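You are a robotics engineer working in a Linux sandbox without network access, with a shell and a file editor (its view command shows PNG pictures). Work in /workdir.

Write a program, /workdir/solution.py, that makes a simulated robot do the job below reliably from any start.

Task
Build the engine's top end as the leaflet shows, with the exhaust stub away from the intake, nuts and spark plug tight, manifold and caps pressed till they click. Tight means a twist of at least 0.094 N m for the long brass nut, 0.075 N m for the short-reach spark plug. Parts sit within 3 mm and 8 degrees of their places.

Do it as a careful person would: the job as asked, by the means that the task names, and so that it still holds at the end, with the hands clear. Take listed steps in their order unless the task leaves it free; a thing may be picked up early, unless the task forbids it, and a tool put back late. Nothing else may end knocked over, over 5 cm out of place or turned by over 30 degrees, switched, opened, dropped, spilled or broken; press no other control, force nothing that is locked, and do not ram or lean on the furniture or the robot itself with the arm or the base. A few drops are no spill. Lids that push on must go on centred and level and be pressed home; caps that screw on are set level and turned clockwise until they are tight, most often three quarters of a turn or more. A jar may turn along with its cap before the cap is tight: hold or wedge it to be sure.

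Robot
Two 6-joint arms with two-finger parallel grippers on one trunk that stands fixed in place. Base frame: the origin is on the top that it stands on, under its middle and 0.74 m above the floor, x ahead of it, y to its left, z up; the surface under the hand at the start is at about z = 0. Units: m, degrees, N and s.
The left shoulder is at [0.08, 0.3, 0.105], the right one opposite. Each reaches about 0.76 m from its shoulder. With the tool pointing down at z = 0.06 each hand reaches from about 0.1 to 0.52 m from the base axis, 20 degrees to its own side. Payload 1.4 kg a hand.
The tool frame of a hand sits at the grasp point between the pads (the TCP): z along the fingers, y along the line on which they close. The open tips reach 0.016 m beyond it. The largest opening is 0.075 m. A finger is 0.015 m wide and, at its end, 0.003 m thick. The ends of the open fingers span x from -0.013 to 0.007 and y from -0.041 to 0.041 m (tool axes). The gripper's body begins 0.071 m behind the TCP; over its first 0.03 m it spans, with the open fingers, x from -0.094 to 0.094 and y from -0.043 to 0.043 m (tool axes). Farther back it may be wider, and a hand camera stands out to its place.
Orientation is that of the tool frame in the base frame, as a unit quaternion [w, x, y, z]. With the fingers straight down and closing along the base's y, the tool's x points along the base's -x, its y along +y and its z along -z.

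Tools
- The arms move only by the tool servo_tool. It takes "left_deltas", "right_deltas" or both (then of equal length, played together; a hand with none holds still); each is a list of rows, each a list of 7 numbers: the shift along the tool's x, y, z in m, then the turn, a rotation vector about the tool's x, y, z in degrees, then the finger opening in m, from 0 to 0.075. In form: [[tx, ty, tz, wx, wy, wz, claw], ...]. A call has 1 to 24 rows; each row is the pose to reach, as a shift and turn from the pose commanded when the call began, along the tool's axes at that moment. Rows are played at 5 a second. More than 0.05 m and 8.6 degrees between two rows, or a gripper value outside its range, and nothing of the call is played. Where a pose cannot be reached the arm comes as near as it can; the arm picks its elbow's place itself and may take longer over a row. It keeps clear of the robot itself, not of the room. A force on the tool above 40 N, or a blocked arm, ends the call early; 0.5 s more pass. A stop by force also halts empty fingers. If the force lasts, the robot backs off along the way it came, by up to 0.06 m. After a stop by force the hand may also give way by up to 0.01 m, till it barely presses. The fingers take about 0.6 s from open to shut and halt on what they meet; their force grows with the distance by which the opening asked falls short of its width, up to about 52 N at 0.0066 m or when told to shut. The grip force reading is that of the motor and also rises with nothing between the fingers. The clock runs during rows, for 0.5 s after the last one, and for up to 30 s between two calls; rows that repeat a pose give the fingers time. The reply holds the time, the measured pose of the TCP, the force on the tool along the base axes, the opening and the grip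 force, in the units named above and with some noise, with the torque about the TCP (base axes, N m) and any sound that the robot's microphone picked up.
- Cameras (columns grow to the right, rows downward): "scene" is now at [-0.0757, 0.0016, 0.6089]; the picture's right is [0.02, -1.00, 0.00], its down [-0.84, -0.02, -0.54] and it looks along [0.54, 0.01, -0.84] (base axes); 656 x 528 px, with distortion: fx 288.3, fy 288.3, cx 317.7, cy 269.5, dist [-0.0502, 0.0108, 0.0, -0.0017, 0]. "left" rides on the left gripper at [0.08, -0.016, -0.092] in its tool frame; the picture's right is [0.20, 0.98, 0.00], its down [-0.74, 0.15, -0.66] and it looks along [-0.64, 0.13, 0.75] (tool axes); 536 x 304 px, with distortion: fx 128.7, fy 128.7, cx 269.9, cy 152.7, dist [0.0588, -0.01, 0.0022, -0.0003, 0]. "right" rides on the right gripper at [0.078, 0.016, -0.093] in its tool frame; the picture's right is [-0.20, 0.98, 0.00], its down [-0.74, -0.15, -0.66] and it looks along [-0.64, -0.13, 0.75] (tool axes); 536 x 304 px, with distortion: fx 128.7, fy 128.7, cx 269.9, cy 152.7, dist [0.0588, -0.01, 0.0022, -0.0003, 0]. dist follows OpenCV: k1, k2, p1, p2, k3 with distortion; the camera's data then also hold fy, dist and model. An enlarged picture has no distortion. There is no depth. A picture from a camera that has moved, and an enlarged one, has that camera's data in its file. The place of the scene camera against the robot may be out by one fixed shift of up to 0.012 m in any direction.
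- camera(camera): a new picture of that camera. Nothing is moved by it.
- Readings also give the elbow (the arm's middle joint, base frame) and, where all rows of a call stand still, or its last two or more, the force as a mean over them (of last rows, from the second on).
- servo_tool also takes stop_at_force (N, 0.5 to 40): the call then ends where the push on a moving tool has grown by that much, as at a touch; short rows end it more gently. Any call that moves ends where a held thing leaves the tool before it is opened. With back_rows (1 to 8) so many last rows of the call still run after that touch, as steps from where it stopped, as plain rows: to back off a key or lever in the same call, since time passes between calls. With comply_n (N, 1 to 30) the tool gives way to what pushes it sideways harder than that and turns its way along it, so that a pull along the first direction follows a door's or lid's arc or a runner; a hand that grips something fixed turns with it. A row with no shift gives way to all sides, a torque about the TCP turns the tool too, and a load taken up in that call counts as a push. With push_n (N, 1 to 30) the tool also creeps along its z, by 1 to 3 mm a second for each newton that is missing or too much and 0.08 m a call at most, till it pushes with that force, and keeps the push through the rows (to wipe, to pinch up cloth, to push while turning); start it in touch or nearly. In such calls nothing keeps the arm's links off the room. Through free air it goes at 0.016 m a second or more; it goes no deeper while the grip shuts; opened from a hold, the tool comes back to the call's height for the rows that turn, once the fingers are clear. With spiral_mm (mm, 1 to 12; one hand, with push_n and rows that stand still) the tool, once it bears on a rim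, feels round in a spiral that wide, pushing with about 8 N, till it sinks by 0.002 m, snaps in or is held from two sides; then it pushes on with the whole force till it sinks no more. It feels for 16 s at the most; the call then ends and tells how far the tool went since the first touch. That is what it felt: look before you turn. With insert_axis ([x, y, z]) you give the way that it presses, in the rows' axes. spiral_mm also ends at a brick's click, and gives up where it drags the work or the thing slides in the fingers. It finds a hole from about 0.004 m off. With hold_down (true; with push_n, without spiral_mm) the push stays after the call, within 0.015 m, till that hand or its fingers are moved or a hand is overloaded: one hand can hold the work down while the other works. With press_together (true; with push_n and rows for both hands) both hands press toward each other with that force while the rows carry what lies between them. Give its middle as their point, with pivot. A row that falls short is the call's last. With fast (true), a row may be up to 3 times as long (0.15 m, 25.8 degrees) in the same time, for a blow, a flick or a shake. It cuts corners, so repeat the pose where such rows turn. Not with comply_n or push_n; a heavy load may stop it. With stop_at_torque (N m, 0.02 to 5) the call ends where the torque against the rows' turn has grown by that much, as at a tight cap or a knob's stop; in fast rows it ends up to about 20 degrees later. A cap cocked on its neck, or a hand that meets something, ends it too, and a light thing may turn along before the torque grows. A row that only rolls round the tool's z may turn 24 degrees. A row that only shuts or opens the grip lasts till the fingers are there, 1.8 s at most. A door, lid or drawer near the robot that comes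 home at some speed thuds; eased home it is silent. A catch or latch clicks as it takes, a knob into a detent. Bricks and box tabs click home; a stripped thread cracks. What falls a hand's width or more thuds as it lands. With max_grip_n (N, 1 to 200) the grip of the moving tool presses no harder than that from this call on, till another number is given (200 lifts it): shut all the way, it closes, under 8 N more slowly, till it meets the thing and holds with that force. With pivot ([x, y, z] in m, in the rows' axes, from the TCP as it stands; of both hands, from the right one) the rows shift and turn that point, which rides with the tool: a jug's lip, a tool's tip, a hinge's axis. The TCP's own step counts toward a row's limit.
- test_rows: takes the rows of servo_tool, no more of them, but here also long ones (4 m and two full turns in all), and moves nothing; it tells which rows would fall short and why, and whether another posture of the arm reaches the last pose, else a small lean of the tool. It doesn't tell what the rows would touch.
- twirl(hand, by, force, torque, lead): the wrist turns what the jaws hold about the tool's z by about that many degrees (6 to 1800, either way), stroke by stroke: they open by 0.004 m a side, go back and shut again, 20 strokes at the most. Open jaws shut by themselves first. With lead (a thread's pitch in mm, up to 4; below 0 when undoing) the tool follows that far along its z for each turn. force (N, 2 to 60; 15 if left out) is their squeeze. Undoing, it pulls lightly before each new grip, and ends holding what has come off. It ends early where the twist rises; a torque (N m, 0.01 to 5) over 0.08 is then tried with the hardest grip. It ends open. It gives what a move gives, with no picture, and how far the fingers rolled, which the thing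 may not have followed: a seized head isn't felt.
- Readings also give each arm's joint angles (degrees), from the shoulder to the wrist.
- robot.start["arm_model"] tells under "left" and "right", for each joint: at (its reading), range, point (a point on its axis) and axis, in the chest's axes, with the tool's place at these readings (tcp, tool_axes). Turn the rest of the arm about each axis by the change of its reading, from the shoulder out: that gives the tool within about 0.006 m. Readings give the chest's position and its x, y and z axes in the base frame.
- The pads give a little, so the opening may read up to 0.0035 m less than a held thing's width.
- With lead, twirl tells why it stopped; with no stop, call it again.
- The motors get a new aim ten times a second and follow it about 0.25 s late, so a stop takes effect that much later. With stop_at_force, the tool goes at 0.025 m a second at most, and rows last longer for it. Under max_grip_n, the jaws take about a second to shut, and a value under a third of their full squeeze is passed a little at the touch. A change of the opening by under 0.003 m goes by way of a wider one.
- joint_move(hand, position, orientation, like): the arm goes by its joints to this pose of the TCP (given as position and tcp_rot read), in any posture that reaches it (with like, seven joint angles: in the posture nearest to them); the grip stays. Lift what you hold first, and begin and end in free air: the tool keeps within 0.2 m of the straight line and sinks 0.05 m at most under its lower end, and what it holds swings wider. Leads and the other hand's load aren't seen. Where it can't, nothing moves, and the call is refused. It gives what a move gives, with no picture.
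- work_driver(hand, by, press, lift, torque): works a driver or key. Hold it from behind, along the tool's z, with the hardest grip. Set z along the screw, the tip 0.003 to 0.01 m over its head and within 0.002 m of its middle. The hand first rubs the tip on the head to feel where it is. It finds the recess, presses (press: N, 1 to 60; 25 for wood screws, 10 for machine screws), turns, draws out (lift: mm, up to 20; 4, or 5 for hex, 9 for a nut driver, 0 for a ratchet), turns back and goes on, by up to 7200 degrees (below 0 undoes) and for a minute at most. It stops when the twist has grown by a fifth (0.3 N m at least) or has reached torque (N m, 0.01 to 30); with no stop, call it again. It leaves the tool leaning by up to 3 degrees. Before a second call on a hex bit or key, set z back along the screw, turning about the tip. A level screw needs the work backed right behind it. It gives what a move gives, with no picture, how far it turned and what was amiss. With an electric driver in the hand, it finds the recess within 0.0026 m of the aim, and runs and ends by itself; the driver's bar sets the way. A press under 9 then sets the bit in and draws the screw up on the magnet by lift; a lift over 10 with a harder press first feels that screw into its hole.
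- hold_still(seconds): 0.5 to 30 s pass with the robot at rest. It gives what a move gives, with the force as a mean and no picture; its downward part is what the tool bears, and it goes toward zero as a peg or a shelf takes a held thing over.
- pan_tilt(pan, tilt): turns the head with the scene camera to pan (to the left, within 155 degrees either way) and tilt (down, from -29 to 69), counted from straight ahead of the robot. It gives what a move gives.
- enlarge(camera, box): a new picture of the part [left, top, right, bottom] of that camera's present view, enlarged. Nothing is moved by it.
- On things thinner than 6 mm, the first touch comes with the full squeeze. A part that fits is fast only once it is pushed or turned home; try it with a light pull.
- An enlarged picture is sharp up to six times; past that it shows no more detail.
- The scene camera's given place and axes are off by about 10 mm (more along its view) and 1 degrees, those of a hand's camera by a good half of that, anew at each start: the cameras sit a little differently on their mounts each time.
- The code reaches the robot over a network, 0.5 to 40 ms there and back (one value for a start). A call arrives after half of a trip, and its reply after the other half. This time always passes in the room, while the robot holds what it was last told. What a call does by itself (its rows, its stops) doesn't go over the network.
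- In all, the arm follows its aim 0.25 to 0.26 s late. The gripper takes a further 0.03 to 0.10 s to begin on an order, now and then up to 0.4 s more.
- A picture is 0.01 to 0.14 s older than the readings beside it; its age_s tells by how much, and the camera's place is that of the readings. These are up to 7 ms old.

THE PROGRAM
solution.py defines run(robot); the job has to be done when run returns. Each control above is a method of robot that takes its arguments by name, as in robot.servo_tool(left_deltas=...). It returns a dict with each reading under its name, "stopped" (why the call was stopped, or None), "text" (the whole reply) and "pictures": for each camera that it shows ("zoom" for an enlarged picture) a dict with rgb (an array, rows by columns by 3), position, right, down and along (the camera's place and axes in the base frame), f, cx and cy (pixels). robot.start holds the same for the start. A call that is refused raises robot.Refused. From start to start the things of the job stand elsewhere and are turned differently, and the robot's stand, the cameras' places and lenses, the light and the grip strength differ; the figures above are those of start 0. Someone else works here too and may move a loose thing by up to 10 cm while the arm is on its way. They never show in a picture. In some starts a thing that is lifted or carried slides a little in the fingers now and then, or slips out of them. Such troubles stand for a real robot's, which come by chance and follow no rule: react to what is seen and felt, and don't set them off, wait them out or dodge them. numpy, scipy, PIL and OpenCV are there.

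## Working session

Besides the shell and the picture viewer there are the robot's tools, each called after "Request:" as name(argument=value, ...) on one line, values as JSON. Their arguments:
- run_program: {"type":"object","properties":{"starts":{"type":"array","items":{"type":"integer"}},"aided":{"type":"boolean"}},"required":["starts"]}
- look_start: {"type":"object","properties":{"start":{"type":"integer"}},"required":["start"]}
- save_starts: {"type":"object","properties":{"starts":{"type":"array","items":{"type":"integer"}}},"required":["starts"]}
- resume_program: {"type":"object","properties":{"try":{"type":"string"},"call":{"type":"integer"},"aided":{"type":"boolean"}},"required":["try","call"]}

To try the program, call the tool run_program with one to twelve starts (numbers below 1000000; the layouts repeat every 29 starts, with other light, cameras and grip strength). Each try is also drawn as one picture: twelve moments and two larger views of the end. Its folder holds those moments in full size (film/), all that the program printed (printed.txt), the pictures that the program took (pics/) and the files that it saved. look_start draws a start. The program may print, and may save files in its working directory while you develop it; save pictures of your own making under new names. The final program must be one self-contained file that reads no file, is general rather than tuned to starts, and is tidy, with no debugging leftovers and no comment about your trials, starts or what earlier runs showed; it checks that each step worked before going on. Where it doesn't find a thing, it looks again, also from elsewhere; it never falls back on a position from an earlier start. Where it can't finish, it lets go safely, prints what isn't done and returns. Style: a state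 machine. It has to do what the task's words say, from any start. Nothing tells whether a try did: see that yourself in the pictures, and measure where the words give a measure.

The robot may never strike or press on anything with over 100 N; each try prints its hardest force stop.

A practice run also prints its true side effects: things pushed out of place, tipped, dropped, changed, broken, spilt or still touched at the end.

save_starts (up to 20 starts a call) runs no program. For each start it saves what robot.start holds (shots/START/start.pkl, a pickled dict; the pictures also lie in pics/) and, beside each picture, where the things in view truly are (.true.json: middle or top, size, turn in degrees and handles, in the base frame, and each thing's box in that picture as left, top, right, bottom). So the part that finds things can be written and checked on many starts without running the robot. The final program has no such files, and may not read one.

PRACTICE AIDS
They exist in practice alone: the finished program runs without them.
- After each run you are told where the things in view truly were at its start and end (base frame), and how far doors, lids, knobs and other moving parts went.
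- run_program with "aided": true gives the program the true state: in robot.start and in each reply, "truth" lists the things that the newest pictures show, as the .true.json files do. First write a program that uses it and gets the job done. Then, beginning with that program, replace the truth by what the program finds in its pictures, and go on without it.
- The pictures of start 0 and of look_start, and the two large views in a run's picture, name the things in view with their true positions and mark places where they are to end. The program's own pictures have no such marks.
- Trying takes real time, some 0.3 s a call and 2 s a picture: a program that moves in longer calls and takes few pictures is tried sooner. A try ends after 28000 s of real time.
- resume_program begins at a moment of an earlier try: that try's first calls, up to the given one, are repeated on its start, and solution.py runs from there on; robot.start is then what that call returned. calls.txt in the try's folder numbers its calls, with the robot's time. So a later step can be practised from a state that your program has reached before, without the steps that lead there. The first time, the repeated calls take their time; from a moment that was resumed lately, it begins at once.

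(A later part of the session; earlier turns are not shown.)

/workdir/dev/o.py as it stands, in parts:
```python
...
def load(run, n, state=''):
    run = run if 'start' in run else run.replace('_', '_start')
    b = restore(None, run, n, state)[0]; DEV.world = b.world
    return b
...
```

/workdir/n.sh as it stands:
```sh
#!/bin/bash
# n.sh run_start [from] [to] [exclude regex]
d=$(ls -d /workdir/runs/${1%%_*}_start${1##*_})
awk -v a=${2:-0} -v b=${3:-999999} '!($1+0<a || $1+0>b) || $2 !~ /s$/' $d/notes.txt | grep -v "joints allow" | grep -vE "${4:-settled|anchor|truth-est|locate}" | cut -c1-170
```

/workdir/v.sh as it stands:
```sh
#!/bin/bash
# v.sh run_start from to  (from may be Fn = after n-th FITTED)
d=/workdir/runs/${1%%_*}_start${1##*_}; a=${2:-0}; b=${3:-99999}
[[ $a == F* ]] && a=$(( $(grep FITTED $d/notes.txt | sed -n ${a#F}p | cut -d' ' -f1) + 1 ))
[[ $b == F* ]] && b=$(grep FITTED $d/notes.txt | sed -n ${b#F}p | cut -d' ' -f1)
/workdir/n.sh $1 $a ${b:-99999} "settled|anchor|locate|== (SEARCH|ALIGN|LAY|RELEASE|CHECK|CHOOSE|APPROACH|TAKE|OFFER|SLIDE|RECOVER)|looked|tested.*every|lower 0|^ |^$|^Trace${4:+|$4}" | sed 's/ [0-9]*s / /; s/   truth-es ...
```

View /workdir/tmp/a.png

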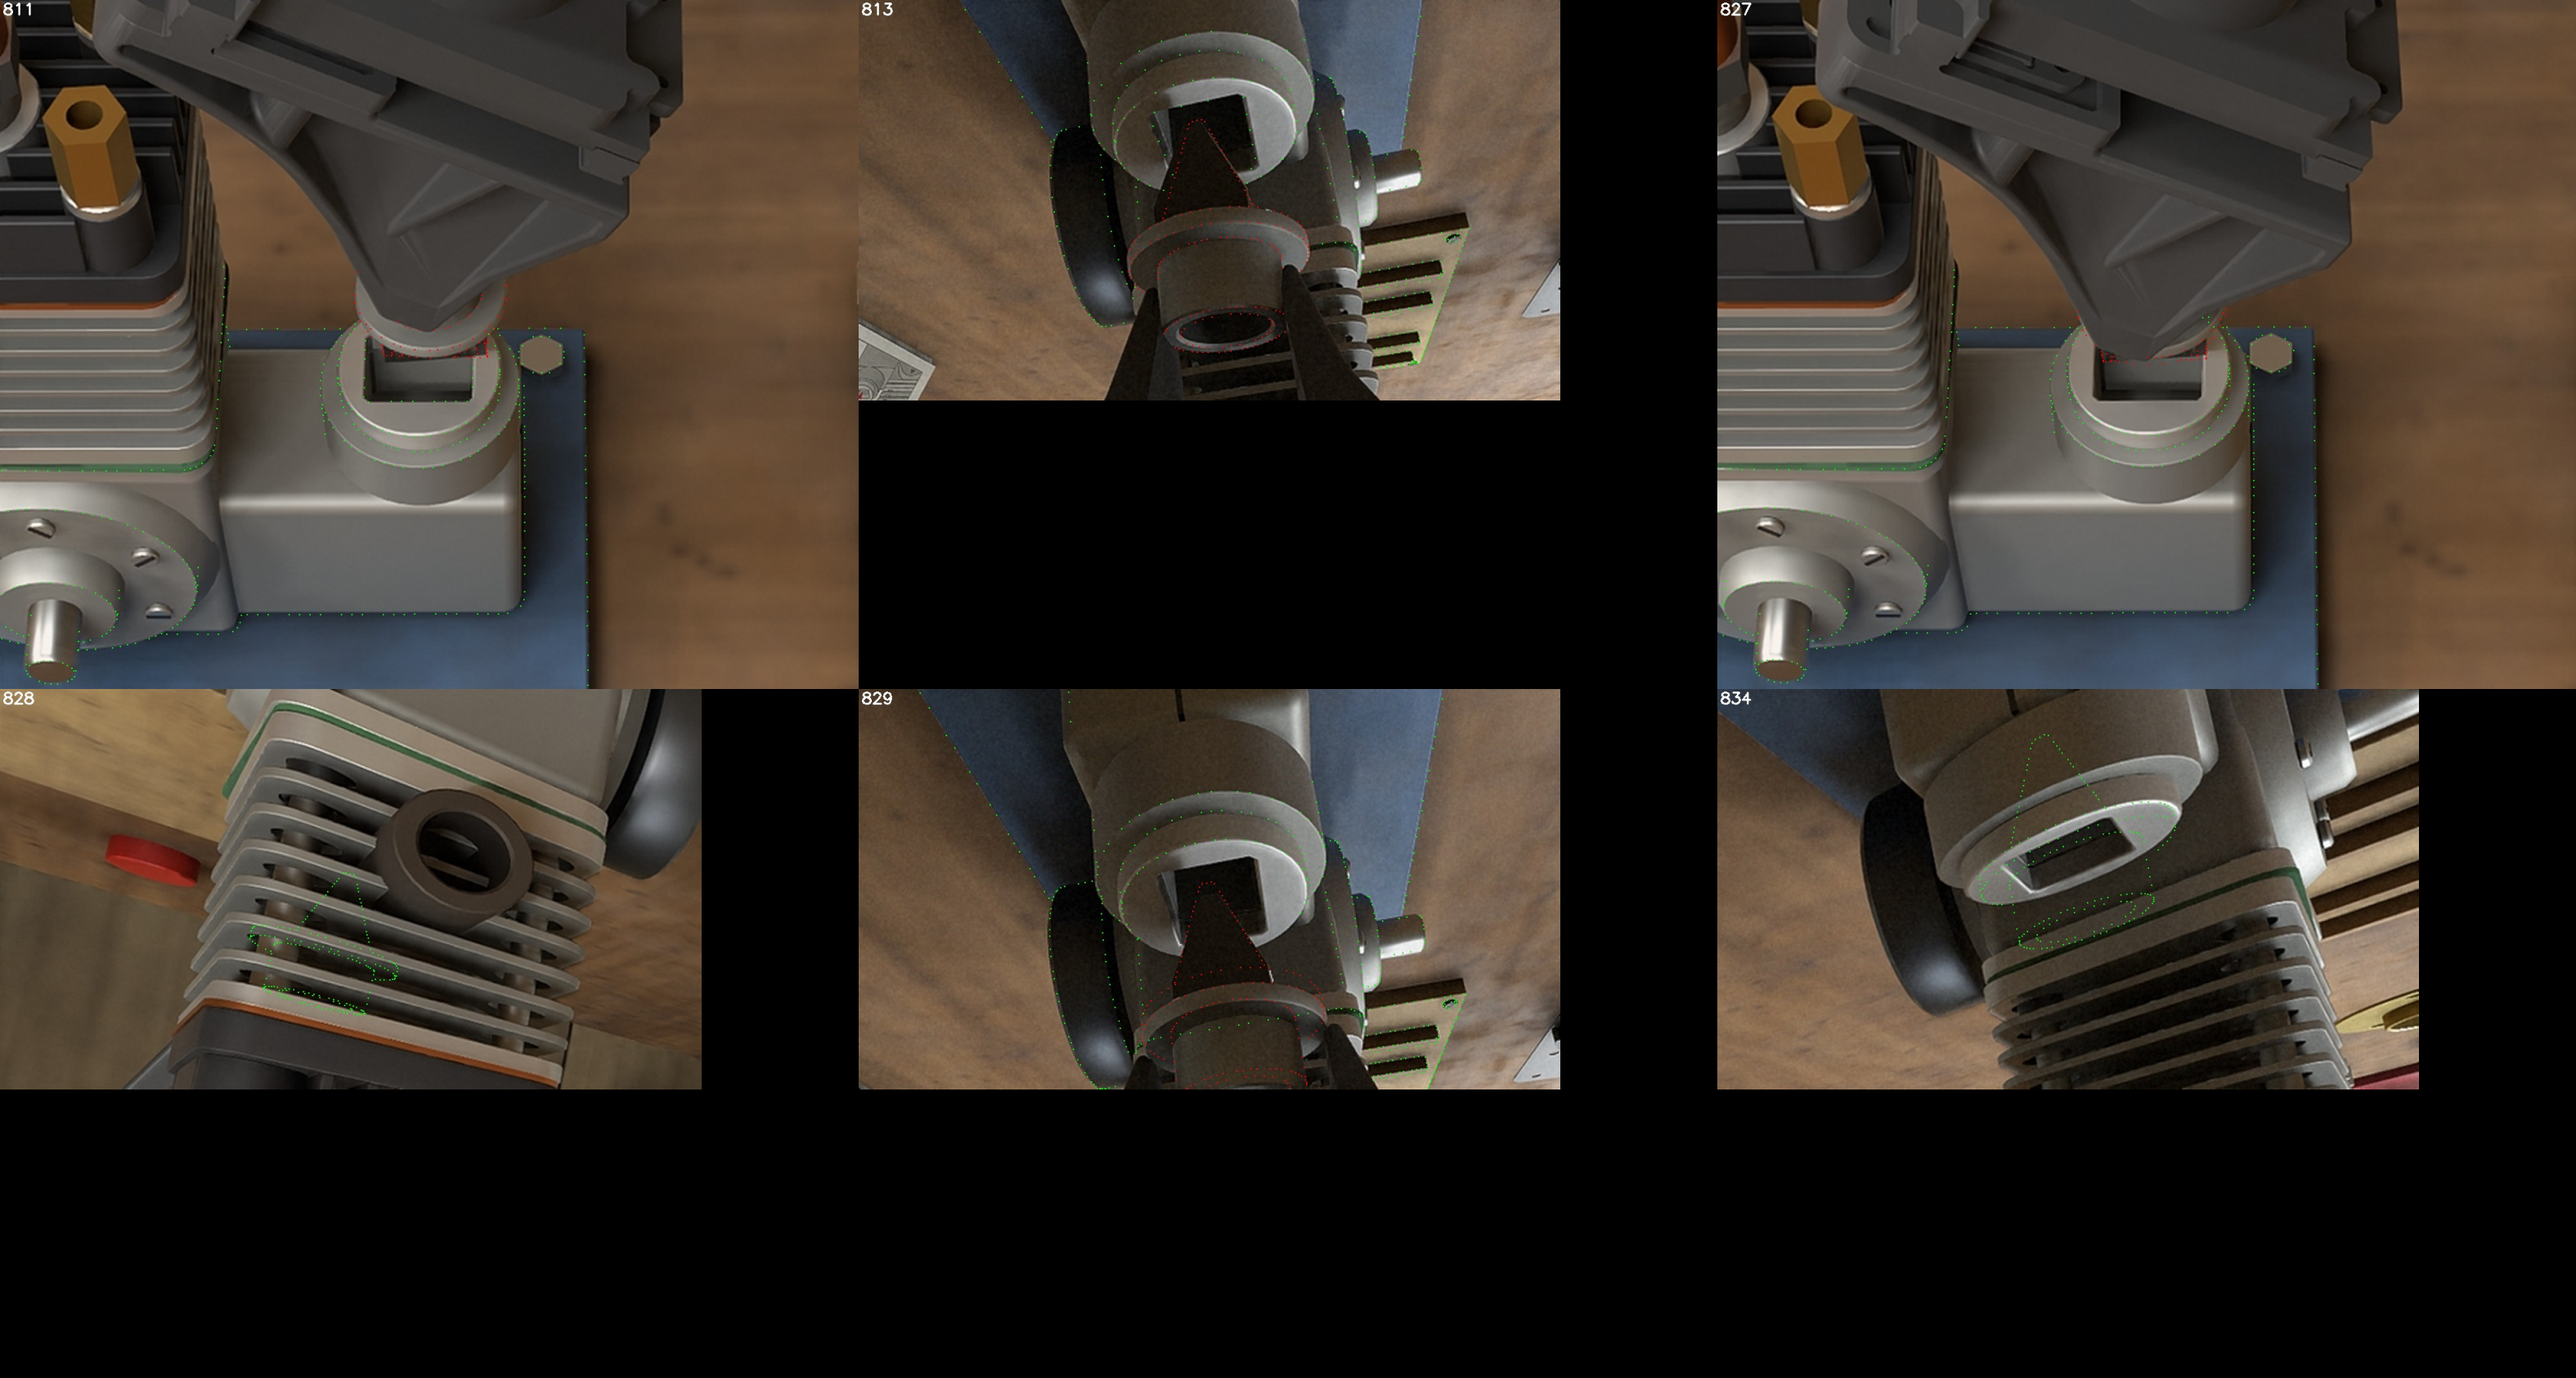

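```bash
cd /workdir; ./v.sh 020_3 0 110 | head -60; ls shots | head -30; python3 - <<'E'
import json,glob
for f in glob.glob('/workdir/shots/3/pics/*.true.json'):
    d=json.load(open(f)); print(f)
    for t in (d if isinstance(d,list) else d.get('things',d)):
        print('  ',str(t)[:170])
E
```

```text
0 == WAKE dowel
7 mount left 0.77 [1.94 -2.06 -5.18 0.42 -0.06 -0.39]
15 mount right 0.80 [-0.67 -6.17 11.5 -0.51 0.27 0.30]
20 leaflet 0.92 [199.7 21.1 -1.97 0.02 1.12 3.11]
20 == SURVEY dowel
32 found head 0.43 [111.8 73.3 11.9] 128.26 0.02
32 found base gasket 0.86 [-52.4 175.5 17.8] 90.06 0.09
32 found head gasket 0.79 [-52.9 285.1 18.4] 90.11 0.66
32 found manifold 0.70 [129.5 -38.7 17.0] 0.96 0.03
32 found red cap 0.77 [-6.90 -171.2 5.83] 2.21 0.08
32 found suppressor cap 0.73 [-223.9 -184.0 21.5] -0.41 0.11
32 found spark plug 0.53 [103.2 -186.7 34.0] 21.85 0.22
32 found reed valve 0.60 [-79.9 -158.6 10.5] 92.11 54.90
32 found nut 0.75 [-125.8 82.4 9.01] 38.13 0.05
32 found nut 0.69 [-219.3 -263.4 9.02] 43.00 0.02
32 found nut 0.65 [154.7 -365.5 8.99] 50.71 0.01
32 found washer 0.68 [5.67 223.0 10.5] 0.02 0.03
32 found washer 0.66 [4.61 255.6 10.5] -2.18 0.04
32 found washer 0.61 [19.9 184.4 10.5] 0.83 0.03
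32 found washer 0.59 [164.2 89.1 1.52] -1.70 0.09
32 found dowel 0.66 [24.9 -251.0 18.4] 8.50 0.07
32 found dowel 0.62 [109.6 -320.0 9.45] 1.70 0.06
55 found nut 0.72 [-189.1 -447.0 9.04] 50.95 0.07
68 stub 11.25 -6.65 -71.03
68 found cylinder 0.89 [124.4 396.6 28.4] -71.03 0.42
70 refind head 0.76 [-0.24 0.59 0.18] z 0.03 tilt 0.20 unrest 0.12
70   T [-0.79 -0.78 0.09] z [0.00 24.0] tilt 0 yaw 53.00
71 plan 3.02 right -40 spare 14 shallow 0 slide 0 lift -8.0 bite 5.6 tips 39.3 False [109.6 -320.0 9.45] None
74 refind dowel 0.67 [1.60 0.31 -0.64] z -0.69 tilt 0.09 unrest 0.69
74   T [-1.47 -0.18 1.29] z [0.00 19.0] tilt 0 yaw -136.00
74 plan 3.03 right -40 spare 14 shallow 0 slide 0 lift -7.3 bite 5.6 tips 38.5 False [111.2 -319.7 8.81] None
78 closed 8.10 [0.08 0.10 0.31 -0.08 -0.25 0.08]
80 placing 1.67 105.00 0 (0, 0)
87 inspect 0.51 [0.00 0.60 0.46] [0.40 0.22 -2.45 0.17 -3.41 -0.08]
87   T [-0.21 2.15 -0.71] z [188.0 207.0] tilt 0 yaw -40.00
87 placing 3.26 105.00 0 (0, 0)
88 == ENTER dowel
89 peck [-0.65 -0.14 90.8 -0.23 0.47 0.02] sunk 7.65
92 tug 4.76 [-0.51 -1.04 87.0 -0.23 0.38 -0.08]
98 lower 1 [-0.10 -0.54 60.3 0.68 -0.35 -0.05]
101 lower 2 [-0.45 -0.21 58.7 0.57 -0.25 -0.12]
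103 lower 3 [0.01 -0.93 55.8 0.40 -0.11 -0.07]
106 lower 4 [-0.22 -0.61 52.1 0.12 0.01 -0.28]
0
1
10
11
12
13
14
15
16
17
18
19
2
3
4
5
6
7
8
9
/workdir/shots/3/pics/000_scene.true.json
   {'name': 'hollow dowel', 'centre': [0.42, -0.215, 0.01], 'size': [0.01, 0.01, 0.019], 'yaw': -136.0, 'tilt': 0, 'foot_top_z': [0.0, 0.019], 'box': [442, 196, 449, 205]}
   {'name': 'hollow dowel', 'centre': [0.335, -0.146, 0.019], 'size': [0.01, 0.01, 0.019], 'yaw': 105.0, 'tilt': 0, 'foot_top_z': [0.009, 0.028], 'box': [411, 224, 419, 234]
   {'name': 'green base gasket', 'centre': [0.257, 0.28, 0.018], 'size': [0.078, 0.058, 0.001], 'yaw': -90.0, 'tilt': 0, 'foot_top_z': [0.017, 0.018], 'box': [162, 233, 210,
   {'name': 'finned cylinder', 'centre': [0.437, 0.494, 0.028], 'size': [0.093, 0.058, 0.056], 'yaw': 109.0, 'tilt': 0, 'foot_top_z': [0.0, 0.056], 'box': [105, 145, 135, 18
   {'name': 'copper head gasket', 'centre': [0.258, 0.39, 0.018], 'size': [0.078, 0.058, 0.001], 'yaw': -90.0, 'tilt': 0, 'foot_top_z': [0.017, 0.018], 'box': [119, 230, 154
   {'name': 'cylinder head', 'centre': [0.421, 0.178, 0.012], 'size': [0.078, 0.058, 0.024], 'yaw': 53.0, 'tilt': 0, 'foot_top_z': [0.0, 0.024], 'box': [234, 169, 277, 207]}
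   {'name': 'thick head washer', 'centre': [0.346, 0.407, 0.019], 'size': [0.015, 0.015, 0.003], 'yaw': -91.0, 'tilt': 0, 'foot_top_z': [0.017, 0.02], 'box': [132, 203, 140,
   {'name': 'thick head washer', 'centre': [0.315, 0.36, 0.011], 'size': [0.015, 0.015, 0.003], 'yaw': -91.0, 'tilt': 0, 'foot_top_z': [0.009, 0.012], 'box': [151, 219, 160,
   {'name': 'thick head washer', 'centre': [0.316, 0.327, 0.011], 'size': [0.015, 0.015, 0.003], 'yaw': -89.0, 'tilt': 0, 'foot_top_z': [0.009, 0.012], 'box': [168, 220, 175
   {'name': 'thick head washer', 'centre': [0.33, 0.289, 0.011], 'size': [0.015, 0.015, 0.003], 'yaw': -88.0, 'tilt': 0, 'foot_top_z': [0.009, 0.012], 'box': [189, 216, 196,
   {'name': 'reed valve', 'centre': [0.23, -0.053, 0.011], 'size': [0.032, 0.032, 0.035], 'yaw': -179.0, 'tilt': 54, 'foot_top_z': [-0.012, 0.035], 'box': [354, 267, 373, 28
   {'name': 'long brass nut', 'centre': [0.464, -0.26, 0.009], 'size': [0.013, 0.015, 0.018], 'yaw': -158.0, 'tilt': 0, 'foot_top_z': [0.0, 0.018], 'box': [460, 181, 470, 19
   {'name': 'long brass nut', 'centre': [0.091, -0.158, 0.009], 'size': [0.013, 0.015, 0.018], 'yaw': 13.0, 'tilt': 0, 'foot_top_z': [0.0, 0.018], 'box': [423, 351, 434, 362
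   {'name': 'long brass nut', 'centre': [0.184, 0.187, 0.009], 'size': [0.013, 0.015, 0.018], 'yaw': -110.0, 'tilt': 0, 'foot_top_z': [0.0, 0.018], 'box': [223, 283, 233, 29
   {'name': 'short-reach spark plug', 'centre': [0.412, -0.081, 0.034], 'size': [0.021, 0.024, 0.068], 'yaw': -69.0, 'tilt': 0, 'foot_top_z': [0.0, 0.068], 'box': [376, 178,
   {'name': 'orange suppressor cap', 'centre': [0.087, -0.079, 0.022], 'size': [0.02, 0.02, 0.043], 'yaw': 60.0, 'tilt': 0, 'foot_top_z': [0.0, 0.043], 'box': [373, 343, 389
/workdir/shots/3/pics/000_right.true.json
   {'name': 'hollow dowel', 'centre': [0.42, -0.215, 0.01], 'size': [0.01, 0.01, 0.019], 'yaw': -136.0, 'tilt': 0, 'foot_top_z': [0.0, 0.019], 'box': [321, 107, 332, 117]}
   {'name': 'hollow dowel', 'centre': [0.335, -0.146, 0.019], 'size': [0.01, 0.01, 0.019], 'yaw': 105.0, 'tilt': 0, 'foot_top_z': [0.009, 0.028], 'box': [398, 6, 426, 24]}
   {'name': 'green base gasket', 'centre': [0.257, 0.28, 0.018], 'size': [0.078, 0.058, 0.001], 'yaw': -90.0, 'tilt': 0, 'foot_top_z': [0.017, 0.018]}
   {'name': 'finned cylinder', 'centre': [0.437, 0.494, 0.028], 'size': [0.093, 0.058, 0.056], 'yaw': 109.0, 'tilt': 0, 'foot_top_z': [0.0, 0.056]}
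   {'name': 'copper head gasket', 'centre': [0.258, 0.39, 0.018], 'size': [0.078, 0.058, 0.001], 'yaw': -90.0, 'tilt': 0, 'foot_top_z': [0.017, 0.018]}
   {'name': 'cylinder head', 'centre': [0.421, 0.178, 0.012], 'size': [0.078, 0.058, 0.024], 'yaw': 53.0, 'tilt': 0, 'foot_top_z': [0.0, 0.024]}
   {'name': 'thick head washer', 'centre': [0.346, 0.407, 0.019], 'size': [0.015, 0.015, 0.003], 'yaw': -91.0, 'tilt': 0, 'foot_top_z': [0.017, 0.02]}
   {'name': 'thick head washer', 'centre': [0.315, 0.36, 0.011], 'size': [0.015, 0.015, 0.003], 'yaw': -91.0, 'tilt': 0, 'foot_top_z': [0.009, 0.012]}
   {'name': 'thick head washer', 'centre': [0.316, 0.327, 0.011], 'size': [0.015, 0.015, 0.003], 'yaw': -89.0, 'tilt': 0, 'foot_top_z': [0.009, 0.012]}
   {'name': 'thick head washer', 'centre': [0.33, 0.289, 0.011], 'size': [0.015, 0.015, 0.003], 'yaw': -88.0, 'tilt': 0, 'foot_top_z': [0.009, 0.012]}
   {'name': 'reed valve', 'centre': [0.23, -0.053, 0.011], 'size': [0.032, 0.032, 0.035], 'yaw': -179.0, 'tilt': 54, 'foot_top_z': [-0.012, 0.035]}
   {'name': 'long brass nut', 'centre': [0.464, -0.26, 0.009], 'size': [0.013, 0.015, 0.018], 'yaw': -158.0, 'tilt': 0, 'foot_top_z': [0.0, 0.018], 'box': [294, 135, 304, 14
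   {'name': 'long brass nut', 'centre': [0.091, -0.158, 0.009], 'size': [0.013, 0.015, 0.018], 'yaw': 13.0, 'tilt': 0, 'foot_top_z': [0.0, 0.018]}
   {'name': 'long brass nut', 'centre': [0.184, 0.187, 0.009], 'size': [0.013, 0.015, 0.018], 'yaw': -110.0, 'tilt': 0, 'foot_top_z': [0.0, 0.018]}
   {'name': 'short-reach spark plug', 'centre': [0.412, -0.081, 0.034], 'size': [0.021, 0.024, 0.068], 'yaw': -69.0, 'tilt': 0, 'foot_top_z': [0.0, 0.068], 'box': [420, 75, 
   {'name': 'orange suppressor cap', 'centre': [0.087, -0.079, 0.022], 'size': [0.02, 0.02, 0.043], 'yaw': 60.0, 'tilt': 0, 'foot_top_z': [0.0, 0.043]}
/workdir/shots/3/pics/000_left.true.json
   {'name': 'hollow dowel', 'centre': [0.42, -0.215, 0.01], 'size': [0.01, 0.01, 0.019], 'yaw': -136.0, 'tilt': 0, 'foot_top_z': [0.0, 0.019]}
   {'name': 'hollow dowel', 'centre': [0.335, -0.146, 0.019], 'size': [0.01, 0.01, 0.019], 'yaw': 105.0, 'tilt': 0, 'foot_top_z': [0.009, 0.028]}
   {'name': 'green base gasket', 'centre': [0.257, 0.28, 0.018], 'size': [0.078, 0.058, 0.001], 'yaw': -90.0, 'tilt': 0, 'foot_top_z': [0.017, 0.018], 'box': [266, -15, 329,
   {'name': 'finned cylinder', 'centre': [0.437, 0.494, 0.028], 'size': [0.093, 0.058, 0.056], 'yaw': 109.0, 'tilt': 0, 'foot_top_z': [0.0, 0.056], 'box': [337, 132, 418, 17
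   {'name': 'copper head gasket', 'centre': [0.258, 0.39, 0.018], 'size': [0.078, 0.058, 0.001], 'yaw': -90.0, 'tilt': 0, 'foot_top_z': [0.017, 0.018], 'box': [352, -17, 456
   {'name': 'cylinder head', 'centre': [0.421, 0.178, 0.012], 'size': [0.078, 0.058, 0.024], 'yaw': 53.0, 'tilt': 0, 'foot_top_z': [0.0, 0.024], 'box': [155, 66, 225, 132]}
   {'name': 'thick head washer', 'centre': [0.346, 0.407, 0.019], 'size': [0.015, 0.015, 0.003], 'yaw': -91.0, 'tilt': 0, 'foot_top_z': [0.017, 0.02], 'box': [351, 86, 364, 
   {'name': 'thick head washer', 'centre': [0.315, 0.36, 0.011], 'size': [0.015, 0.015, 0.003], 'yaw': -91.0, 'tilt': 0, 'foot_top_z': [0.009, 0.012], 'box': [331, 47, 345, 
   {'name': 'thick head washer', 'centre': [0.316, 0.327, 0.011], 'size': [0.015, 0.015, 0.003], 'yaw': -89.0, 'tilt': 0, 'foot_top_z': [0.009, 0.012], 'box': [306, 39, 319,
   {'name': 'thick head washer', 'centre': [0.33, 0.289, 0.011], 'size': [0.015, 0.015, 0.003], 'yaw': -88.0, 'tilt': 0, 'foot_top_z': [0.009, 0.012], 'box': [272, 45, 284, 
   {'name': 'reed valve', 'centre': [0.23, -0.053, 0.011], 'size': [0.032, 0.032, 0.035], 'yaw': -179.0, 'tilt': 54, 'foot_top_z': [-0.012, 0.035]}
   {'name': 'long brass nut', 'centre': [0.464, -0.26, 0.009], 'size': [0.013, 0.015, 0.018], 'yaw': -158.0, 'tilt': 0, 'foot_top_z': [0.0, 0.018]}
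   {'name': 'long brass nut', 'centre': [0.091, -0.158, 0.009], 'size': [0.013, 0.015, 0.018], 'yaw': 13.0, 'tilt': 0, 'foot_top_z': [0.0, 0.018]}
   {'name': 'long brass nut', 'centre': [0.184, 0.187, 0.009], 'size': [0.013, 0.015, 0.018], 'yaw': -110.0, 'tilt': 0, 'foot_top_z': [0.0, 0.018]}
   {'name': 'short-reach spark plug', 'centre': [0.412, -0.081, 0.034], 'size': [0.021, 0.024, 0.068], 'yaw': -69.0, 'tilt': 0, 'foot_top_z': [0.0, 0.068]}
   {'name': 'orange suppressor cap', 'centre': [0.087, -0.079, 0.022], 'size': [0.02, 0.02, 0.043], 'yaw': 60.0, 'tilt': 0, 'foot_top_z': [0.0, 0.043]}
```

```bash
cd /workdir; ./v.sh 020_3 F13 1000 "found" | head -50; cat dev/why.py; cat dev/probe.py
```

```text
745 == PEER nut
775 tested right [76.0 2.29 36.0 26.6 6.30 -11.6] right hand would fall short: row 11 (row 11: joint 4 at its end (1 is at the shoulder); sh
776 tested right [75.3 -1.40 41.4 20.0 7.71 -11.6] right hand would fall short: row 11 (row 11: joint 4 at its end (1 is at the shoulder); s
777 tested right [79.5 2.59 35.5 27.4 -7.74 18.9] right hand would fall short: row 11 (row 11: joint 4 at its end (1 is at the shoulder); sh
778 tested right [80.8 -1.50 41.3 21.1 -9.88 19.4] right hand would fall short: row 11 (row 11: joint 4 at its end (1 is at the shoulder); s
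779 tested right [70.8 3.15 35.7 29.9 22.7 -44.1] right hand would fall short: row 10 (row 10: joint 4 at its end (1 is at the shoulder); sh
782 tested right [88.7 43.7 -14.5 81.4 -12.4 -28.7] right hand would fall short: row 10 (row 10: joint 4 at its end (1 is at the shoulder); 
786 tested right [88.7 43.7 -14.5 81.4 -12.4 -28.7] right hand would fall short: row 10 (row 10: joint 4 at its end (1 is at the shoulder); 
787 plan 21.93 right -125 spare 14 shallow 0 slide 0 lift 1.9 bite 3.4 tips 37.6 True [-392.2 -591.2 6.50] 90.00
790 refind nut 0.31 [8.07 13.1 0.14] z -0.03 tilt 89.17 unrest 0.13
790   T [404.0 552.9 171.2] z [169.0 187.0] tilt 0 yaw -138.00
792 refind nut 0.27 [8.65 8.26 -0.23] z -0.42 tilt 88.80 unrest 0.42
792   T [403.4 557.7 171.6] z [169.0 187.0] tilt 0 yaw -138.00
792 SETBACK the part isn't where it was seen
792 == SURVEY nut
867 tested right [78.9 1.35 37.0 26.2 5.05 -8.93] right hand would fall short: row 11 (row 11: joint 4 at its end (1 is at the shoulder); sh
868 tested right [78.3 -2.43 42.4 19.7 6.18 -8.92] right hand would fall short: row 11 (row 11: joint 4 at its end (1 is at the shoulder); s
869 tested right [82.4 2.01 36.1 27.8 -8.96 21.6] right hand would fall short: row 12 (row 12: joint 4, 6 at its end (1 is at the shoulder);
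870 tested right [83.7 -1.54 41.2 21.7 -11.3 22.0] right hand would fall short: row 12 (row 12: joint 4, 6 at its end (1 is at the shoulder)
871 tested right [73.6 1.74 37.3 28.5 21.7 -41.2] right hand would fall short: row 11 (row 11: joint 4 at its end (1 is at the shoulder); sh
888 plan 19.07 right -90 spare 14 shallow 0 slide 0 lift -0.5 bite 5.5 tips 40.0 True [-393.3 -499.2 6.50] 90.00
891 refind nut 0.37 [11.0 -19.7 0.88] z 0.32 tilt 86.71 unrest 0.84
891   T [402.0 493.4 170.5] z [169.0 187.0] tilt 0 yaw -138.00
893 refind nut 0.36 [11.5 -24.0 0.26] z -0.28 tilt 86.49 unrest 0.28
893   T [401.5 497.7 171.1] z [169.0 187.0] tilt 0 yaw -138.00
893 SETBACK the part isn't where it was seen
893 == SURVEY nut
984 == PEER nut
995 tested right [131.2 -25.2 57.1 31.7 4.90 -9.75] right hand would fall short: row 11, 12, 13, 14, 15, 16, 17, 18, 19, 20, 21, 22 (row 11:
996 tested right [140.8 -18.6 51.9 40.8 -21.3 56.0] right hand would fall short: row 10, 11, 12, 13, 14, 15, 16, 17, 18, 19, 20, 21, 22 (row
997 tested right [123.9 -13.2 47.8 48.8 24.6 -77.3] right hand would fall short: row 12, 13, 14, 15, 16, 17, 18, 19, 20, 21, 22 (row 12: the
998 tested right [130.1 -30.5 61.4 28.0 6.33 -10.1] right hand would fall short: row 11, 12, 13, 14, 15, 16, 17, 18, 19, 20, 21, 22 (row 11:
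999 tested right [120.4 -13.0 48.5 48.8 29.9 -80.9] right hand would fall short: row 12, 13, 14, 15, 16, 17, 18, 19, 20, 21, 22 (row 12: the
1000 tested right [128.9 -36.0 65.6 24.4 7.96 -10.5] right hand would fall short: row 11, 12, 13, 14, 15, 16, 17, 18, 19, 20, 21, 22 (row 11
exec(open('/workdir/dev/o.py').read())
for a in sys.argv[1:]:
    run,n,st=a.split(':'); b=load(run,int(n),st); W=b.world
    for p in W.loose(b.step.kind)[:2]:
        P=Planner(W,b.rig.arms,b.step,p,[]); o=P.options(p.T); t=time.time(); c,g,s=P.plan(p.T); t=time.time()-t
        ok=[g for g in o[::max(1,len(o)//150)] if g.fitted(P.solids)<1e9]
        print(a,p.kind.name,'%.2f'%p.score,p.middle,'tilt %.0f yaw %.0f under %.1f unrest %.1f'%(tilt_of(p.T),yaw_of(p.T),p.kind.underside(p.T),unrest(P.solids,p.kind,p.T)),'opts',len(o),'ok',len(ok),'leans',sorted({abs(g.lean) for g in ok})[:3],'=> %.1f'%c,g and (g.arm.hand,g.lean,g.why,round(g.span-g.width),'%.1f'%g.whole_cost),s and ('%.0f'%tilt_of(s.T),s.T[:2,3],'%.1f'%s.whole_cost),'%.1fs'%t)
def run(robot):
    b = Builder(robot); rng = np.random.default_rng(1); out = []
    for arm in b.rig.arms: arm.play(arm.rows([READY, PARKED], 45))
    arm = b.rig.arms[0]; arm.play(arm.rows([READY + (-30, 0, 0, 0, 0, 0)], 45))
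    start = inv(chain('left', arm.sent)[-1])
    while len(out) < 420:
        z, az = rng.choice((8, 20, 45, 80)), rng.uniform(-75, 150)
        lean, roll, sway = rng.uniform(-35, 35), rng.uniform(-115, 115), rng.uniform(-25, 25) * rng.integers(2)
        qs = []
        for r in np.linspace(270, 40, 24):
            x, y = r * turn(2, az)[:2, 0]
            T = shift(x, y, z) @ turn(2, math.degrees(math.atan2(y - 300, x - 60))) @ turn(1, lean) @ turn(0, sway) @ turn(2, roll) @ DOWN
            q = joints('left', T)
            if leeway(q) > 0 and math.hypot(x - 60, y - 300) > 170: qs.append(q)
        if len(qs) < 8: continue
        rows = [np.r_[D[:3, 3] / 1000, rotvec(D), 0.025].tolist() for q in qs for D in [start @ chain('left', q)[-1]]]
        try: out.append((qs, robot.test_rows(left_deltas=rows)['text']))
        except robot.Refused as e: out.append((qs, 'REFUSED ' + str(e)))
    pickle.dump(out, open('/workdir/tmp/probe.pkl', 'wb'))
```

```bash
cd /workdir; ./v.sh 020_9 F13 960 "found" | head -50; grep -n "out of reach" runs/020_start9/log.txt | cut -c1-420 | head -5
```

```text
855 tested left [-81.7 40.8 -15.5 30.4 -15.2 20.4] left hand would fall short: row 10, 15, 16, 17, 18, 19, 20, 21, 22 (row 10: the arm would
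856 tested left [-81.1 37.7 -8.01 21.2 -17.4 19.6] left hand would fall short: row 10, 15, 16, 17, 18, 19, 20, 21, 22 (row 10: the arm would
857 tested left [-66.6 9.12 26.8 38.5 -6.13 20.9] left hand would fall short: row 10, 14, 15, 16, 17, 18, 19, 20, 21, 22 (row 10: the arm wo
858 tested left [-65.4 5.18 31.9 32.9 -8.41 21.5] left hand would fall short: row 10, 14, 15, 16, 17, 18, 19, 20, 21, 22 (row 10: the arm wo
859 tested left [-66.8 8.83 27.2 37.3 1.44 -8.30] left hand would fall short: row 14, 15, 16, 17, 18, 19, 20, 21, 22 (row 14: the arm would 
860 tested left [-67.1 4.53 32.7 31.2 2.13 -8.52] left hand would fall short: row 17, 18, 19, 20, 21, 22 (row 17: the arm would meet the oth
864 plan 18.21 left -40 spare 14 shallow 0 slide 0 lift -6.0 bite 6.1 tips 23.6 False [-196.0 -293.2 9.00] None
866 !! {'left hand out of reach, approached as far as the arm can': 'row 23 (row 23: the arm would meet the other arm; short by 0.007 m and 
866 SETBACK a pose is out of reach
867 tested left [-79.0 51.1 -35.3 52.2 -30.0 52.5] left hand would fall short: row 18, 19, 20, 21, 22 (row 18: the arm would meet the robot'
868 tested left [-77.8 48.4 -28.6 45.5 -34.4 52.0] left hand would fall short: row 18, 19, 20, 21, 22 (row 18: the arm would meet the robot'
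869 tested left [-86.6 30.5 10.6 -3.12 6.03 -7.46] left hand would fall short: row 18, 19, 20, 21, 22 (row 18: the arm would meet the robot'
870 tested left [-76.4 46.1 -22.3 38.8 -39.0 51.4] left hand would fall short: row 18, 19, 20, 21, 22 (row 18: the arm would meet the robot'
871 tested left [-81.9 40.8 -15.5 30.2 -15.2 20.4] left hand would fall short: row 18, 19, 20, 21, 22 (row 18: the arm would meet the robot'
872 tested left [-79.6 32.8 6.25 2.30 -21.9 17.4] left hand would fall short: row 18, 19, 20, 21, 22 (row 18: the arm would meet the robot's
873 tested left [-80.4 34.9 -0.50 11.8 -19.7 18.6] left hand would fall short: row 18, 19, 20, 21, 22 (row 18: the arm would meet the robot'
874 tested left [-81.2 37.7 -7.99 21.1 -17.4 19.6] left hand would fall short: row 18, 19, 20, 21, 22 (row 18: the arm would meet the robot'
879 tested right [74.5 5.45 31.7 30.9 6.83 -12.6] right hand would fall short: row 8, 9, 10, 11, 12, 13, 14, 15, 16, 17, 18, 19, 20, 21, 22 
880 tested right [73.7 1.48 37.1 24.7 8.34 -12.8] right hand would fall short: row 8, 9, 10, 11, 12, 13, 14, 15, 16, 17, 18, 19, 20, 21, 22 
881 tested right [76.3 5.42 31.7 31.1 -3.98 17.4] right hand would fall short: row 8, 9, 10, 11, 12, 13, 14, 15, 16, 17, 18, 19, 20, 21, 22 
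882 tested right [77.2 1.49 37.0 25.0 -5.72 17.7] right hand would fall short: row 8, 9, 10, 11, 12, 13, 14, 15, 16, 17, 18, 19, 20, 21, 22 
883 tested right [27.0 -3.29 52.1 63.7 8.15 15.8] right hand would fall short: row 11, 12, 13, 14, 15, 16, 17, 18, 19, 20, 21, 22 (row 11: t
884 tested left [-77.0 60.7 -52.5 68.4 -39.1 71.0] left hand would fall short: row 17, 18, 19, 20, 21, 22 (row 17: the arm would meet the ot
889 tested right [74.5 5.45 31.7 30.9 6.83 -12.6] right hand would fall short: row 8, 9, 10, 11, 12, 13, 14, 15, 16, 17, 18, 19, 20, 21, 22 
890 tested right [73.7 1.48 37.1 24.7 8.34 -12.8] right hand would fall short: row 8, 9, 10, 11, 12, 13, 14, 15, 16, 17, 18, 19, 20, 21, 22 
891 tested right [76.3 5.42 31.7 31.1 -3.98 17.4] right hand would fall short: row 8, 9, 10, 11, 12, 13, 14, 15, 16, 17, 18, 19, 20, 21, 22 
892 tested right [77.2 1.49 37.0 25.0 -5.72 17.7] right hand would fall short: row 8, 9, 10, 11, 12, 13, 14, 15, 16, 17, 18, 19, 20, 21, 22 
892 plan 23.53 left -40 spare 14 shallow 0 slide 0 lift -6.0 bite 6.1 tips 23.6 False [-196.0 -293.2 9.00] None
893 !! {'left hand out of reach, approached as far as the arm can': 'row 19 (row 19: the arm would meet the other arm; short by 0.017 m and 
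894 SETBACK a pose is out of reach
895 tested left [-86.5 30.5 10.6 -3.08 6.05 -7.48] left hand would fall short: row 18, 19, 20, 21, 22 (row 18: the arm would meet the other 
900 tested right [74.5 5.45 31.7 30.9 6.83 -12.6] right hand would fall short: row 2, 3, 4, 5, 6, 7, 8, 9, 10, 11, 12, 13, 14, 15, 16, 17, 1
901 tested right [73.7 1.48 37.1 24.7 8.34 -12.8] right hand would fall short: row 2, 3, 4, 5, 6, 7, 8, 9, 10, 11, 12, 13, 14, 15, 16, 17, 1
902 tested right [76.3 5.42 31.7 31.1 -3.98 17.4] right hand would fall short: row 2, 3, 4, 5, 6, 7, 8, 9, 10, 11, 12, 13, 14, 15, 16, 17, 1
903 tested right [77.2 1.49 37.0 25.0 -5.72 17.7] right hand would fall short: row 2, 3, 4, 5, 6, 7, 8, 9, 10, 11, 12, 13, 14, 15, 16, 17, 1
903 plan 25.95 left -50 spare 14 shallow 0 slide 0 lift -6.0 bite 5.9 tips 18.1 False [-196.0 -293.2 9.00] None
904 !! {'left hand out of reach, approached as far as the arm can': 'row 19 (row 19: the arm would meet the other arm; short by 0.019 m and 
904 SETBACK a pose is out of reach
905 tested left [-79.1 51.1 -35.3 52.3 -29.8 52.5] left hand would fall short: row 18, 19, 20, 21, 22 (row 18: the arm would meet the other 
910 tested right [74.5 5.45 31.7 30.9 6.83 -12.6] right hand would fall short: row 7, 8, 9, 10, 11, 12, 13, 14, 15, 16, 17, 18, 19, 20, 21, 
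911 tested right [73.7 1.48 37.1 24.7 8.34 -12.8] right hand would fall short: row 7, 8, 9, 10, 11, 12, 13, 14, 15, 16, 17, 18, 19, 20, 21, 
912 tested right [76.3 5.42 31.7 31.1 -3.98 17.4] right hand would fall short: row 7, 8, 9, 10, 11, 12, 13, 14, 15, 16, 17, 18, 19, 20, 21, 
913 tested right [77.2 1.49 37.0 25.0 -5.72 17.7] right hand would fall short: row 7, 8, 9, 10, 11, 12, 13, 14, 15, 16, 17, 18, 19, 20, 21, 
918 tested right [74.5 5.45 31.7 30.9 6.83 -12.6] right hand would fall short: row 7, 8, 9, 10, 11, 12, 13, 14, 15, 16, 17, 18, 19, 20, 21, 
919 tested right [73.7 1.48 37.1 24.7 8.34 -12.8] right hand would fall short: row 7, 8, 9, 10, 11, 12, 13, 14, 15, 16, 17, 18, 19, 20, 21, 
920 tested right [76.3 5.42 31.7 31.1 -3.98 17.4] right hand would fall short: row 7, 8, 9, 10, 11, 12, 13, 14, 15, 16, 17, 18, 19, 20, 21, 
921 tested right [77.2 1.49 37.0 25.0 -5.72 17.7] right hand would fall short: row 7, 8, 9, 10, 11, 12, 13, 14, 15, 16, 17, 18, 19, 20, 21, 
926 tested right [74.5 5.45 31.7 30.9 6.83 -12.6] right hand would fall short: row 7, 8, 9, 10, 11, 12, 13, 14, 15, 16, 17, 18, 19, 20, 21, 
927 tested right [73.7 1.48 37.1 24.7 8.34 -12.8] right hand would fall short: row 7, 8, 9, 10, 11, 12, 13, 14, 15, 16, 17, 18, 19, 20, 21, 
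928 tested right [76.3 5.42 31.7 31.1 -3.98 17.4] right hand would fall short: row 7, 8, 9, 10, 11, 12, 13, 14, 15, 16, 17, 18, 19, 20, 21, 
```

```bash
cd /workdir; grep -h "^879 \|^883 \|^859 \|^871 " runs/020_start9/log.txt runs/020_start9/notes.txt| cut -c1-700; grep -h "^775 \|^779 \|^995 " runs/020_start3/log.txt runs/020_start3/notes.txt| cut -c1-700; sed -n 1,75p src/d_kinematics.py; cat dev/header.py | head -80
```

```text
859 1254s tested left [-66.8 8.83 27.2 37.3 1.44 -8.30] left hand would fall short: row 14, 15, 16, 17, 18, 19, 20, 21, 22 (row 14: the arm would meet the other arm; short by 0.006 m and 1.0 degrees; no clear posture reaches t
871 1266s tested left [-81.9 40.8 -15.5 30.2 -15.2 20.4] left hand would fall short: row 18, 19, 20, 21, 22 (row 18: the arm would meet the robot's body; short by 0.046 m and 3.0 degrees; no clear posture reaches the last pose 
879 1266s tested right [74.5 5.45 31.7 30.9 6.83 -12.6] right hand would fall short: row 8, 9, 10, 11, 12, 13, 14, 15, 16, 17, 18, 19, 20, 21, 22 (row 8: the arm would meet the other arm; short by 0.031 m and 7.0 degrees; no c
883 1266s tested right [27.0 -3.29 52.1 63.7 8.15 15.8] right hand would fall short: row 11, 12, 13, 14, 15, 16, 17, 18, 19, 20, 21, 22 (row 11: the arm would meet the other arm; short by 0.02 m and 3.0 degrees; no clear postu
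775 1092s tested right [76.0 2.29 36.0 26.6 6.30 -11.6] right hand would fall short: row 11 (row 11: joint 4 at its end (1 is at the shoulder); short by 0.139 m and 258.0 degrees; another posture of the arm reaches the last po
779 1092s tested right [70.8 3.15 35.7 29.9 22.7 -44.1] right hand would fall short: row 10 (row 10: joint 4 at its end (1 is at the shoulder); short by 0.133 m and 256.0 degrees; another posture of the arm reaches the last po
995 1450s tested right [131.2 -25.2 57.1 31.7 4.90 -9.75] right hand would fall short: row 11, 12, 13, 14, 15, 16, 17, 18, 19, 20, 21, 22 (row 11: the arm would meet the robot's body; short by 0.052 m and 12.0 degrees; another p


# ---------------------------------------------------------------- kinematics

SIDE = {"left": 1, "right": -1}
DOWN = pose(np.diag([-1.0, 1.0, -1.0]))
FLANGE = pose(np.array([[0, 0, 1.0], [0, 1, 0], [-1, 0, 0]]), (166.3, 0, -44))
AXES = (2, 1, 1, 1, 2, 0)
LINKS = ((0, 0, 0), (20, 0, 0), (0, 0, 264), (245, 0, 60), (74, 0, 0), (0, 0, 0))
LIMITS = ((-148, -88, -72, -88, -88, -118), (148, 118, 85, 88, 88, 118))
STIFFNESS = (80, 80, 80, 10, 10, 10)
MASSES = ((1, 1.3, (0, 0, 132)), (2, 0.9, (122, 0, 54)), (3, 0.47, (60, 0, 50)), (4, 0.4, (10, 0, 0)),
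          (5, 0.6, (65, 0, -3)))


def foot(hand):
    return np.array([60.0, 300.0 * SIDE[hand], 105.0])


def chain(hand, q):
    """The frames of the six links and of the tool."""
    frames, T = [], shift(*foot(hand))
    for axis, link, angle in zip(AXES, LINKS, q):
        joint = turn(axis, angle)
        joint[:3, 3] = link
        T = T @ joint
        frames.append(T)
    return frames + [T @ FLANGE]


def joints(hand, T):
    """The joint angles for a tool pose, or None beyond the arm's length."""
    wrist = T @ inv(FLANGE)
    x, y, z = wrist[:3, 3] - foot(hand)
    swing = math.degrees(math.atan2(y, x))
    M = turn(2, -swing) @ wrist
    sway, pitch = math.asin(max(-1, min(1, M[1, 0]))), math.atan2(-M[2, 0], M[0, 0])
    roll = math.atan2(-M[1, 2], M[1, 1])
    out, up = math.hypot(x, y) - 20 - 74 * math.cos(pitch), z + 74 * math.sin(pitch)
    upper, fore = 264, math.hypot(245, 60)
    cosine = (out * out + up * up - upper * upper - fore * fore) / (2 * upper * fore)
    if abs(cosine) > 1:
        return None
    bend = math.acos(cosine)
    shoulder = math.atan2(out, up) - math.atan2(fore * math.sin(bend), upper + fore * cosine)
    elbow = bend - math.atan2(245, 60)
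    return np.r_[swing, np.degrees([shoulder, elbow, pitch - shoulder - elbow, sway, roll])]


def leeway(q):
    """How far the joints are from their nearest end."""
    if q is None:
        return -99.0
    return float(min((q - LIMITS[0]).min(), (LIMITS[1] - q).min()))


def burden(frames, load):
    """The torques (N m) that gravity puts on the joints with a load (kg) in the hand."""
    torque = np.zeros(6)
    for link, mass, centre in (*MASSES, (6, load, (0, 0, 15))):
        x, y, _ = apply(frames[link], centre)
        for j in range(1, min(link, 5) + 1):
            axis, origin = frames[j][:3, AXES[j]], frames[j][:3, 3]
            torque[j] += 0.00981 * mass * (axis[1] * (x - origin[0]) - axis[0] * (y - origin[1]))
    return torque


class Calibration:
    """A Kalman filter for where the bench stands and for how cameras and joints differ from their readings.

    It holds the bench's shift and turn, the scene camera's error and, for each arm, the joints' offsets, their
    sag under load, their play and the errors of the tool's frame and of the arm's stand."""

    FIRST = {"left": 10, "right": 40}
    PLAY = np.array([0.06, 0.06, 0.08, 0.08, 0.08, 0.1])
import os
os.environ['OMP_NUM_THREADS'] = '1'; os.environ['OPENBLAS_NUM_THREADS'] = '1'
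import pickle, time, re, traceback, io
import numpy as np, cv2
class DEV:
    n = 0; t = 0.0; marks = 0; cpu = time.process_time(); wall = time.time(); truth = None
    m = re.search(r'start(\d+)', os.getcwd()); start = int(m.group(1)) if m else -1
    out = None; limit = 1500
def _fmt(a):
    if isinstance(a, np.ndarray) or isinstance(a, (list, tuple)) and len(a) and isinstance(a[0], (float, np.floating)):
        return '[' + ' '.join('%.1f' % x if abs(x) >= 10 else '%.2f' % x for x in np.ravel(a)) + ']'
    return '%.2f' % a if isinstance(a, (float, np.floating)) else str(a)
def note(*a, file='notes.txt'):
    line = '%d %.0fs ' % (DEV.n, DEV.t) + ' '.join(map(_fmt, a))
    if DEV.out: return DEV.out(line)
    with open(file, 'a') as f: f.write(line + '\n')
KNOWN = ('time', 'left_', 'right_', 'chest', 'head', 'left joints allow', 'right joints allow')
def called(name, args, r):
    DEV.n += 1; DEV.marks = 0; DEV.t = r.get('time', DEV.t)
    if r.get('pictures'): DEV.truth = r.get('truth')
    h = 'left' if 'left_deltas' in args else 'right'
    if 'time' in r:
        extra = [l for l in r['text'].split('\n') if not l.startswith(KNOWN + ('heard',))]
        keys = {k: v for k, v in r.items() if not k.startswith(KNOWN + ('text', 'pictures', 'truth')) and v and k != 'stops so far' and not k.startswith('stopped in')}
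        note(name, h, len(args.get(h + '_deltas', [])), {k: v for k, v in args.items() if 'deltas' not in k}, 1000 * np.array(r[h + '_position']), 'F', np.array(r[h + '_contact_force']),
             'M', np.array(r[h + '_ft_torque']), 'w', 1000 * r[h + '_grip_width'], r[h + '_grasp_force'], 'wall %d cpu %d' % (time.time() - DEV.wall, time.process_time() - DEV.cpu), file='log.txt')
        if keys: note('!!', keys)
def mark(view, points, tag=''):
    if DEV.out: return
    k = 2
    if getattr(view, '_im', None) is None:
        view._im = cv2.resize(view.rgb[:, :, ::-1], None, fx=k, fy=k, interpolation=cv2.INTER_CUBIC); view._k = 0
    col = [(0, 255, 0), (0, 0, 255), (255, 0, 255), (255, 255, 0)][view._k % 4]; view._k += 1
    for u, v in (view.project(points) + 0.5) * k - 0.5:
        if 0 <= u < k * view.width - 1 and 0 <= v < k * view.height - 1: view._im[int(v):int(v) + 2, int(u):int(u) + 2] = col
    cv2.putText(view._im, str(view.number), (4, 22), 0, 0.8, (255, 255, 255), 2)
    os.makedirs('/workdir/marks/' + os.path.basename(os.getcwd()), exist_ok=True)
    cv2.imwrite('/workdir/marks/%s/%04d.jpg' % (os.path.basename(os.getcwd()), view.number), view._im, [1, 90])
TRUE = {'dowel': 'hollow', 'nut': 'long', 'washer': 'thick', 'base gasket': 'green', 'head gasket': 'copper', 'cylinder': 'finned', 'head': 'cylinder', 'suppressor cap': 'orange', 'reed valve': 'reed', 'spark plug': 'short', 'manifold': 'intake', 'red cap': 'red'}
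def mark_part(views, kind, T):
    ts = [(apply(DEV.world.base, 1000 * np.array(t['centre'])) - apply(T, kind.middle), t) for t in DEV.truth or [] if t['name'].startswith(TRUE[kind.name])]
    if ts:
        d, t = min(ts, key=lambda e: norm(e[0])); note('   truth-est', d, 'z', 1000 * np.array(t['foot_top_z']), 'tilt', t['tilt'], 'yaw', t['yaw'])
    for view in views: mark(view, apply(T, outline(kind.shape, T, view.eye, [b for b in view.near if b[0] is not kind.shape], most=260)[0]))
def _names():
    g = globals(); d = {k: v for k, v in g.items() if isinstance(v, (Kind, Shape)) or isinstance(v, type) and v.__module__ == Kind.__module__}
    d.update({'step%d' % i: s for i, s in enumerate(STEPS)}); return d
def snapshot(builder, state):
    DEV.world = builder.world
    if time.time() - DEV.wall > DEV.limit or os.path.exists('/workdir/STOP'): raise TimeoutError('dev limit')
    note('==', state.name, builder.todo[0].kind.name if builder.todo else '')
    ids = {id(v): k for k, v in _names().items()}; ids[id(builder.rig.robot)] = 'robot'
    class P(pickle.Pickler):
        def persistent_id(self, o): return 'none' if isinstance(o, np.ndarray) and o.nbytes > 400000 else ids.get(id(o))
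    d = '/workdir/marks/' + os.path.basename(os.getcwd()); os.makedirs(d, exist_ok=True)
    with open('%s/%04d_%s.pkl' % (d, DEV.n, state.name), 'wb') as f: P(f).dump((builder, state.name, DEV.n))
def restore(robot, run, n, state=''):
    import glob
    names = _names(); names['robot'] = robot; names['none'] = None
    class U(pickle.Unpickler):
        def persistent_load(self, k): return names[k]
    builder, state, DEV.n = U(open(sorted(glob.glob('/workdir/marks/%s/%04d_%s*.pkl' % (run, n, state)), key=os.path.getmtime)[0], 'rb')).load()
    return builder, State[state]
```

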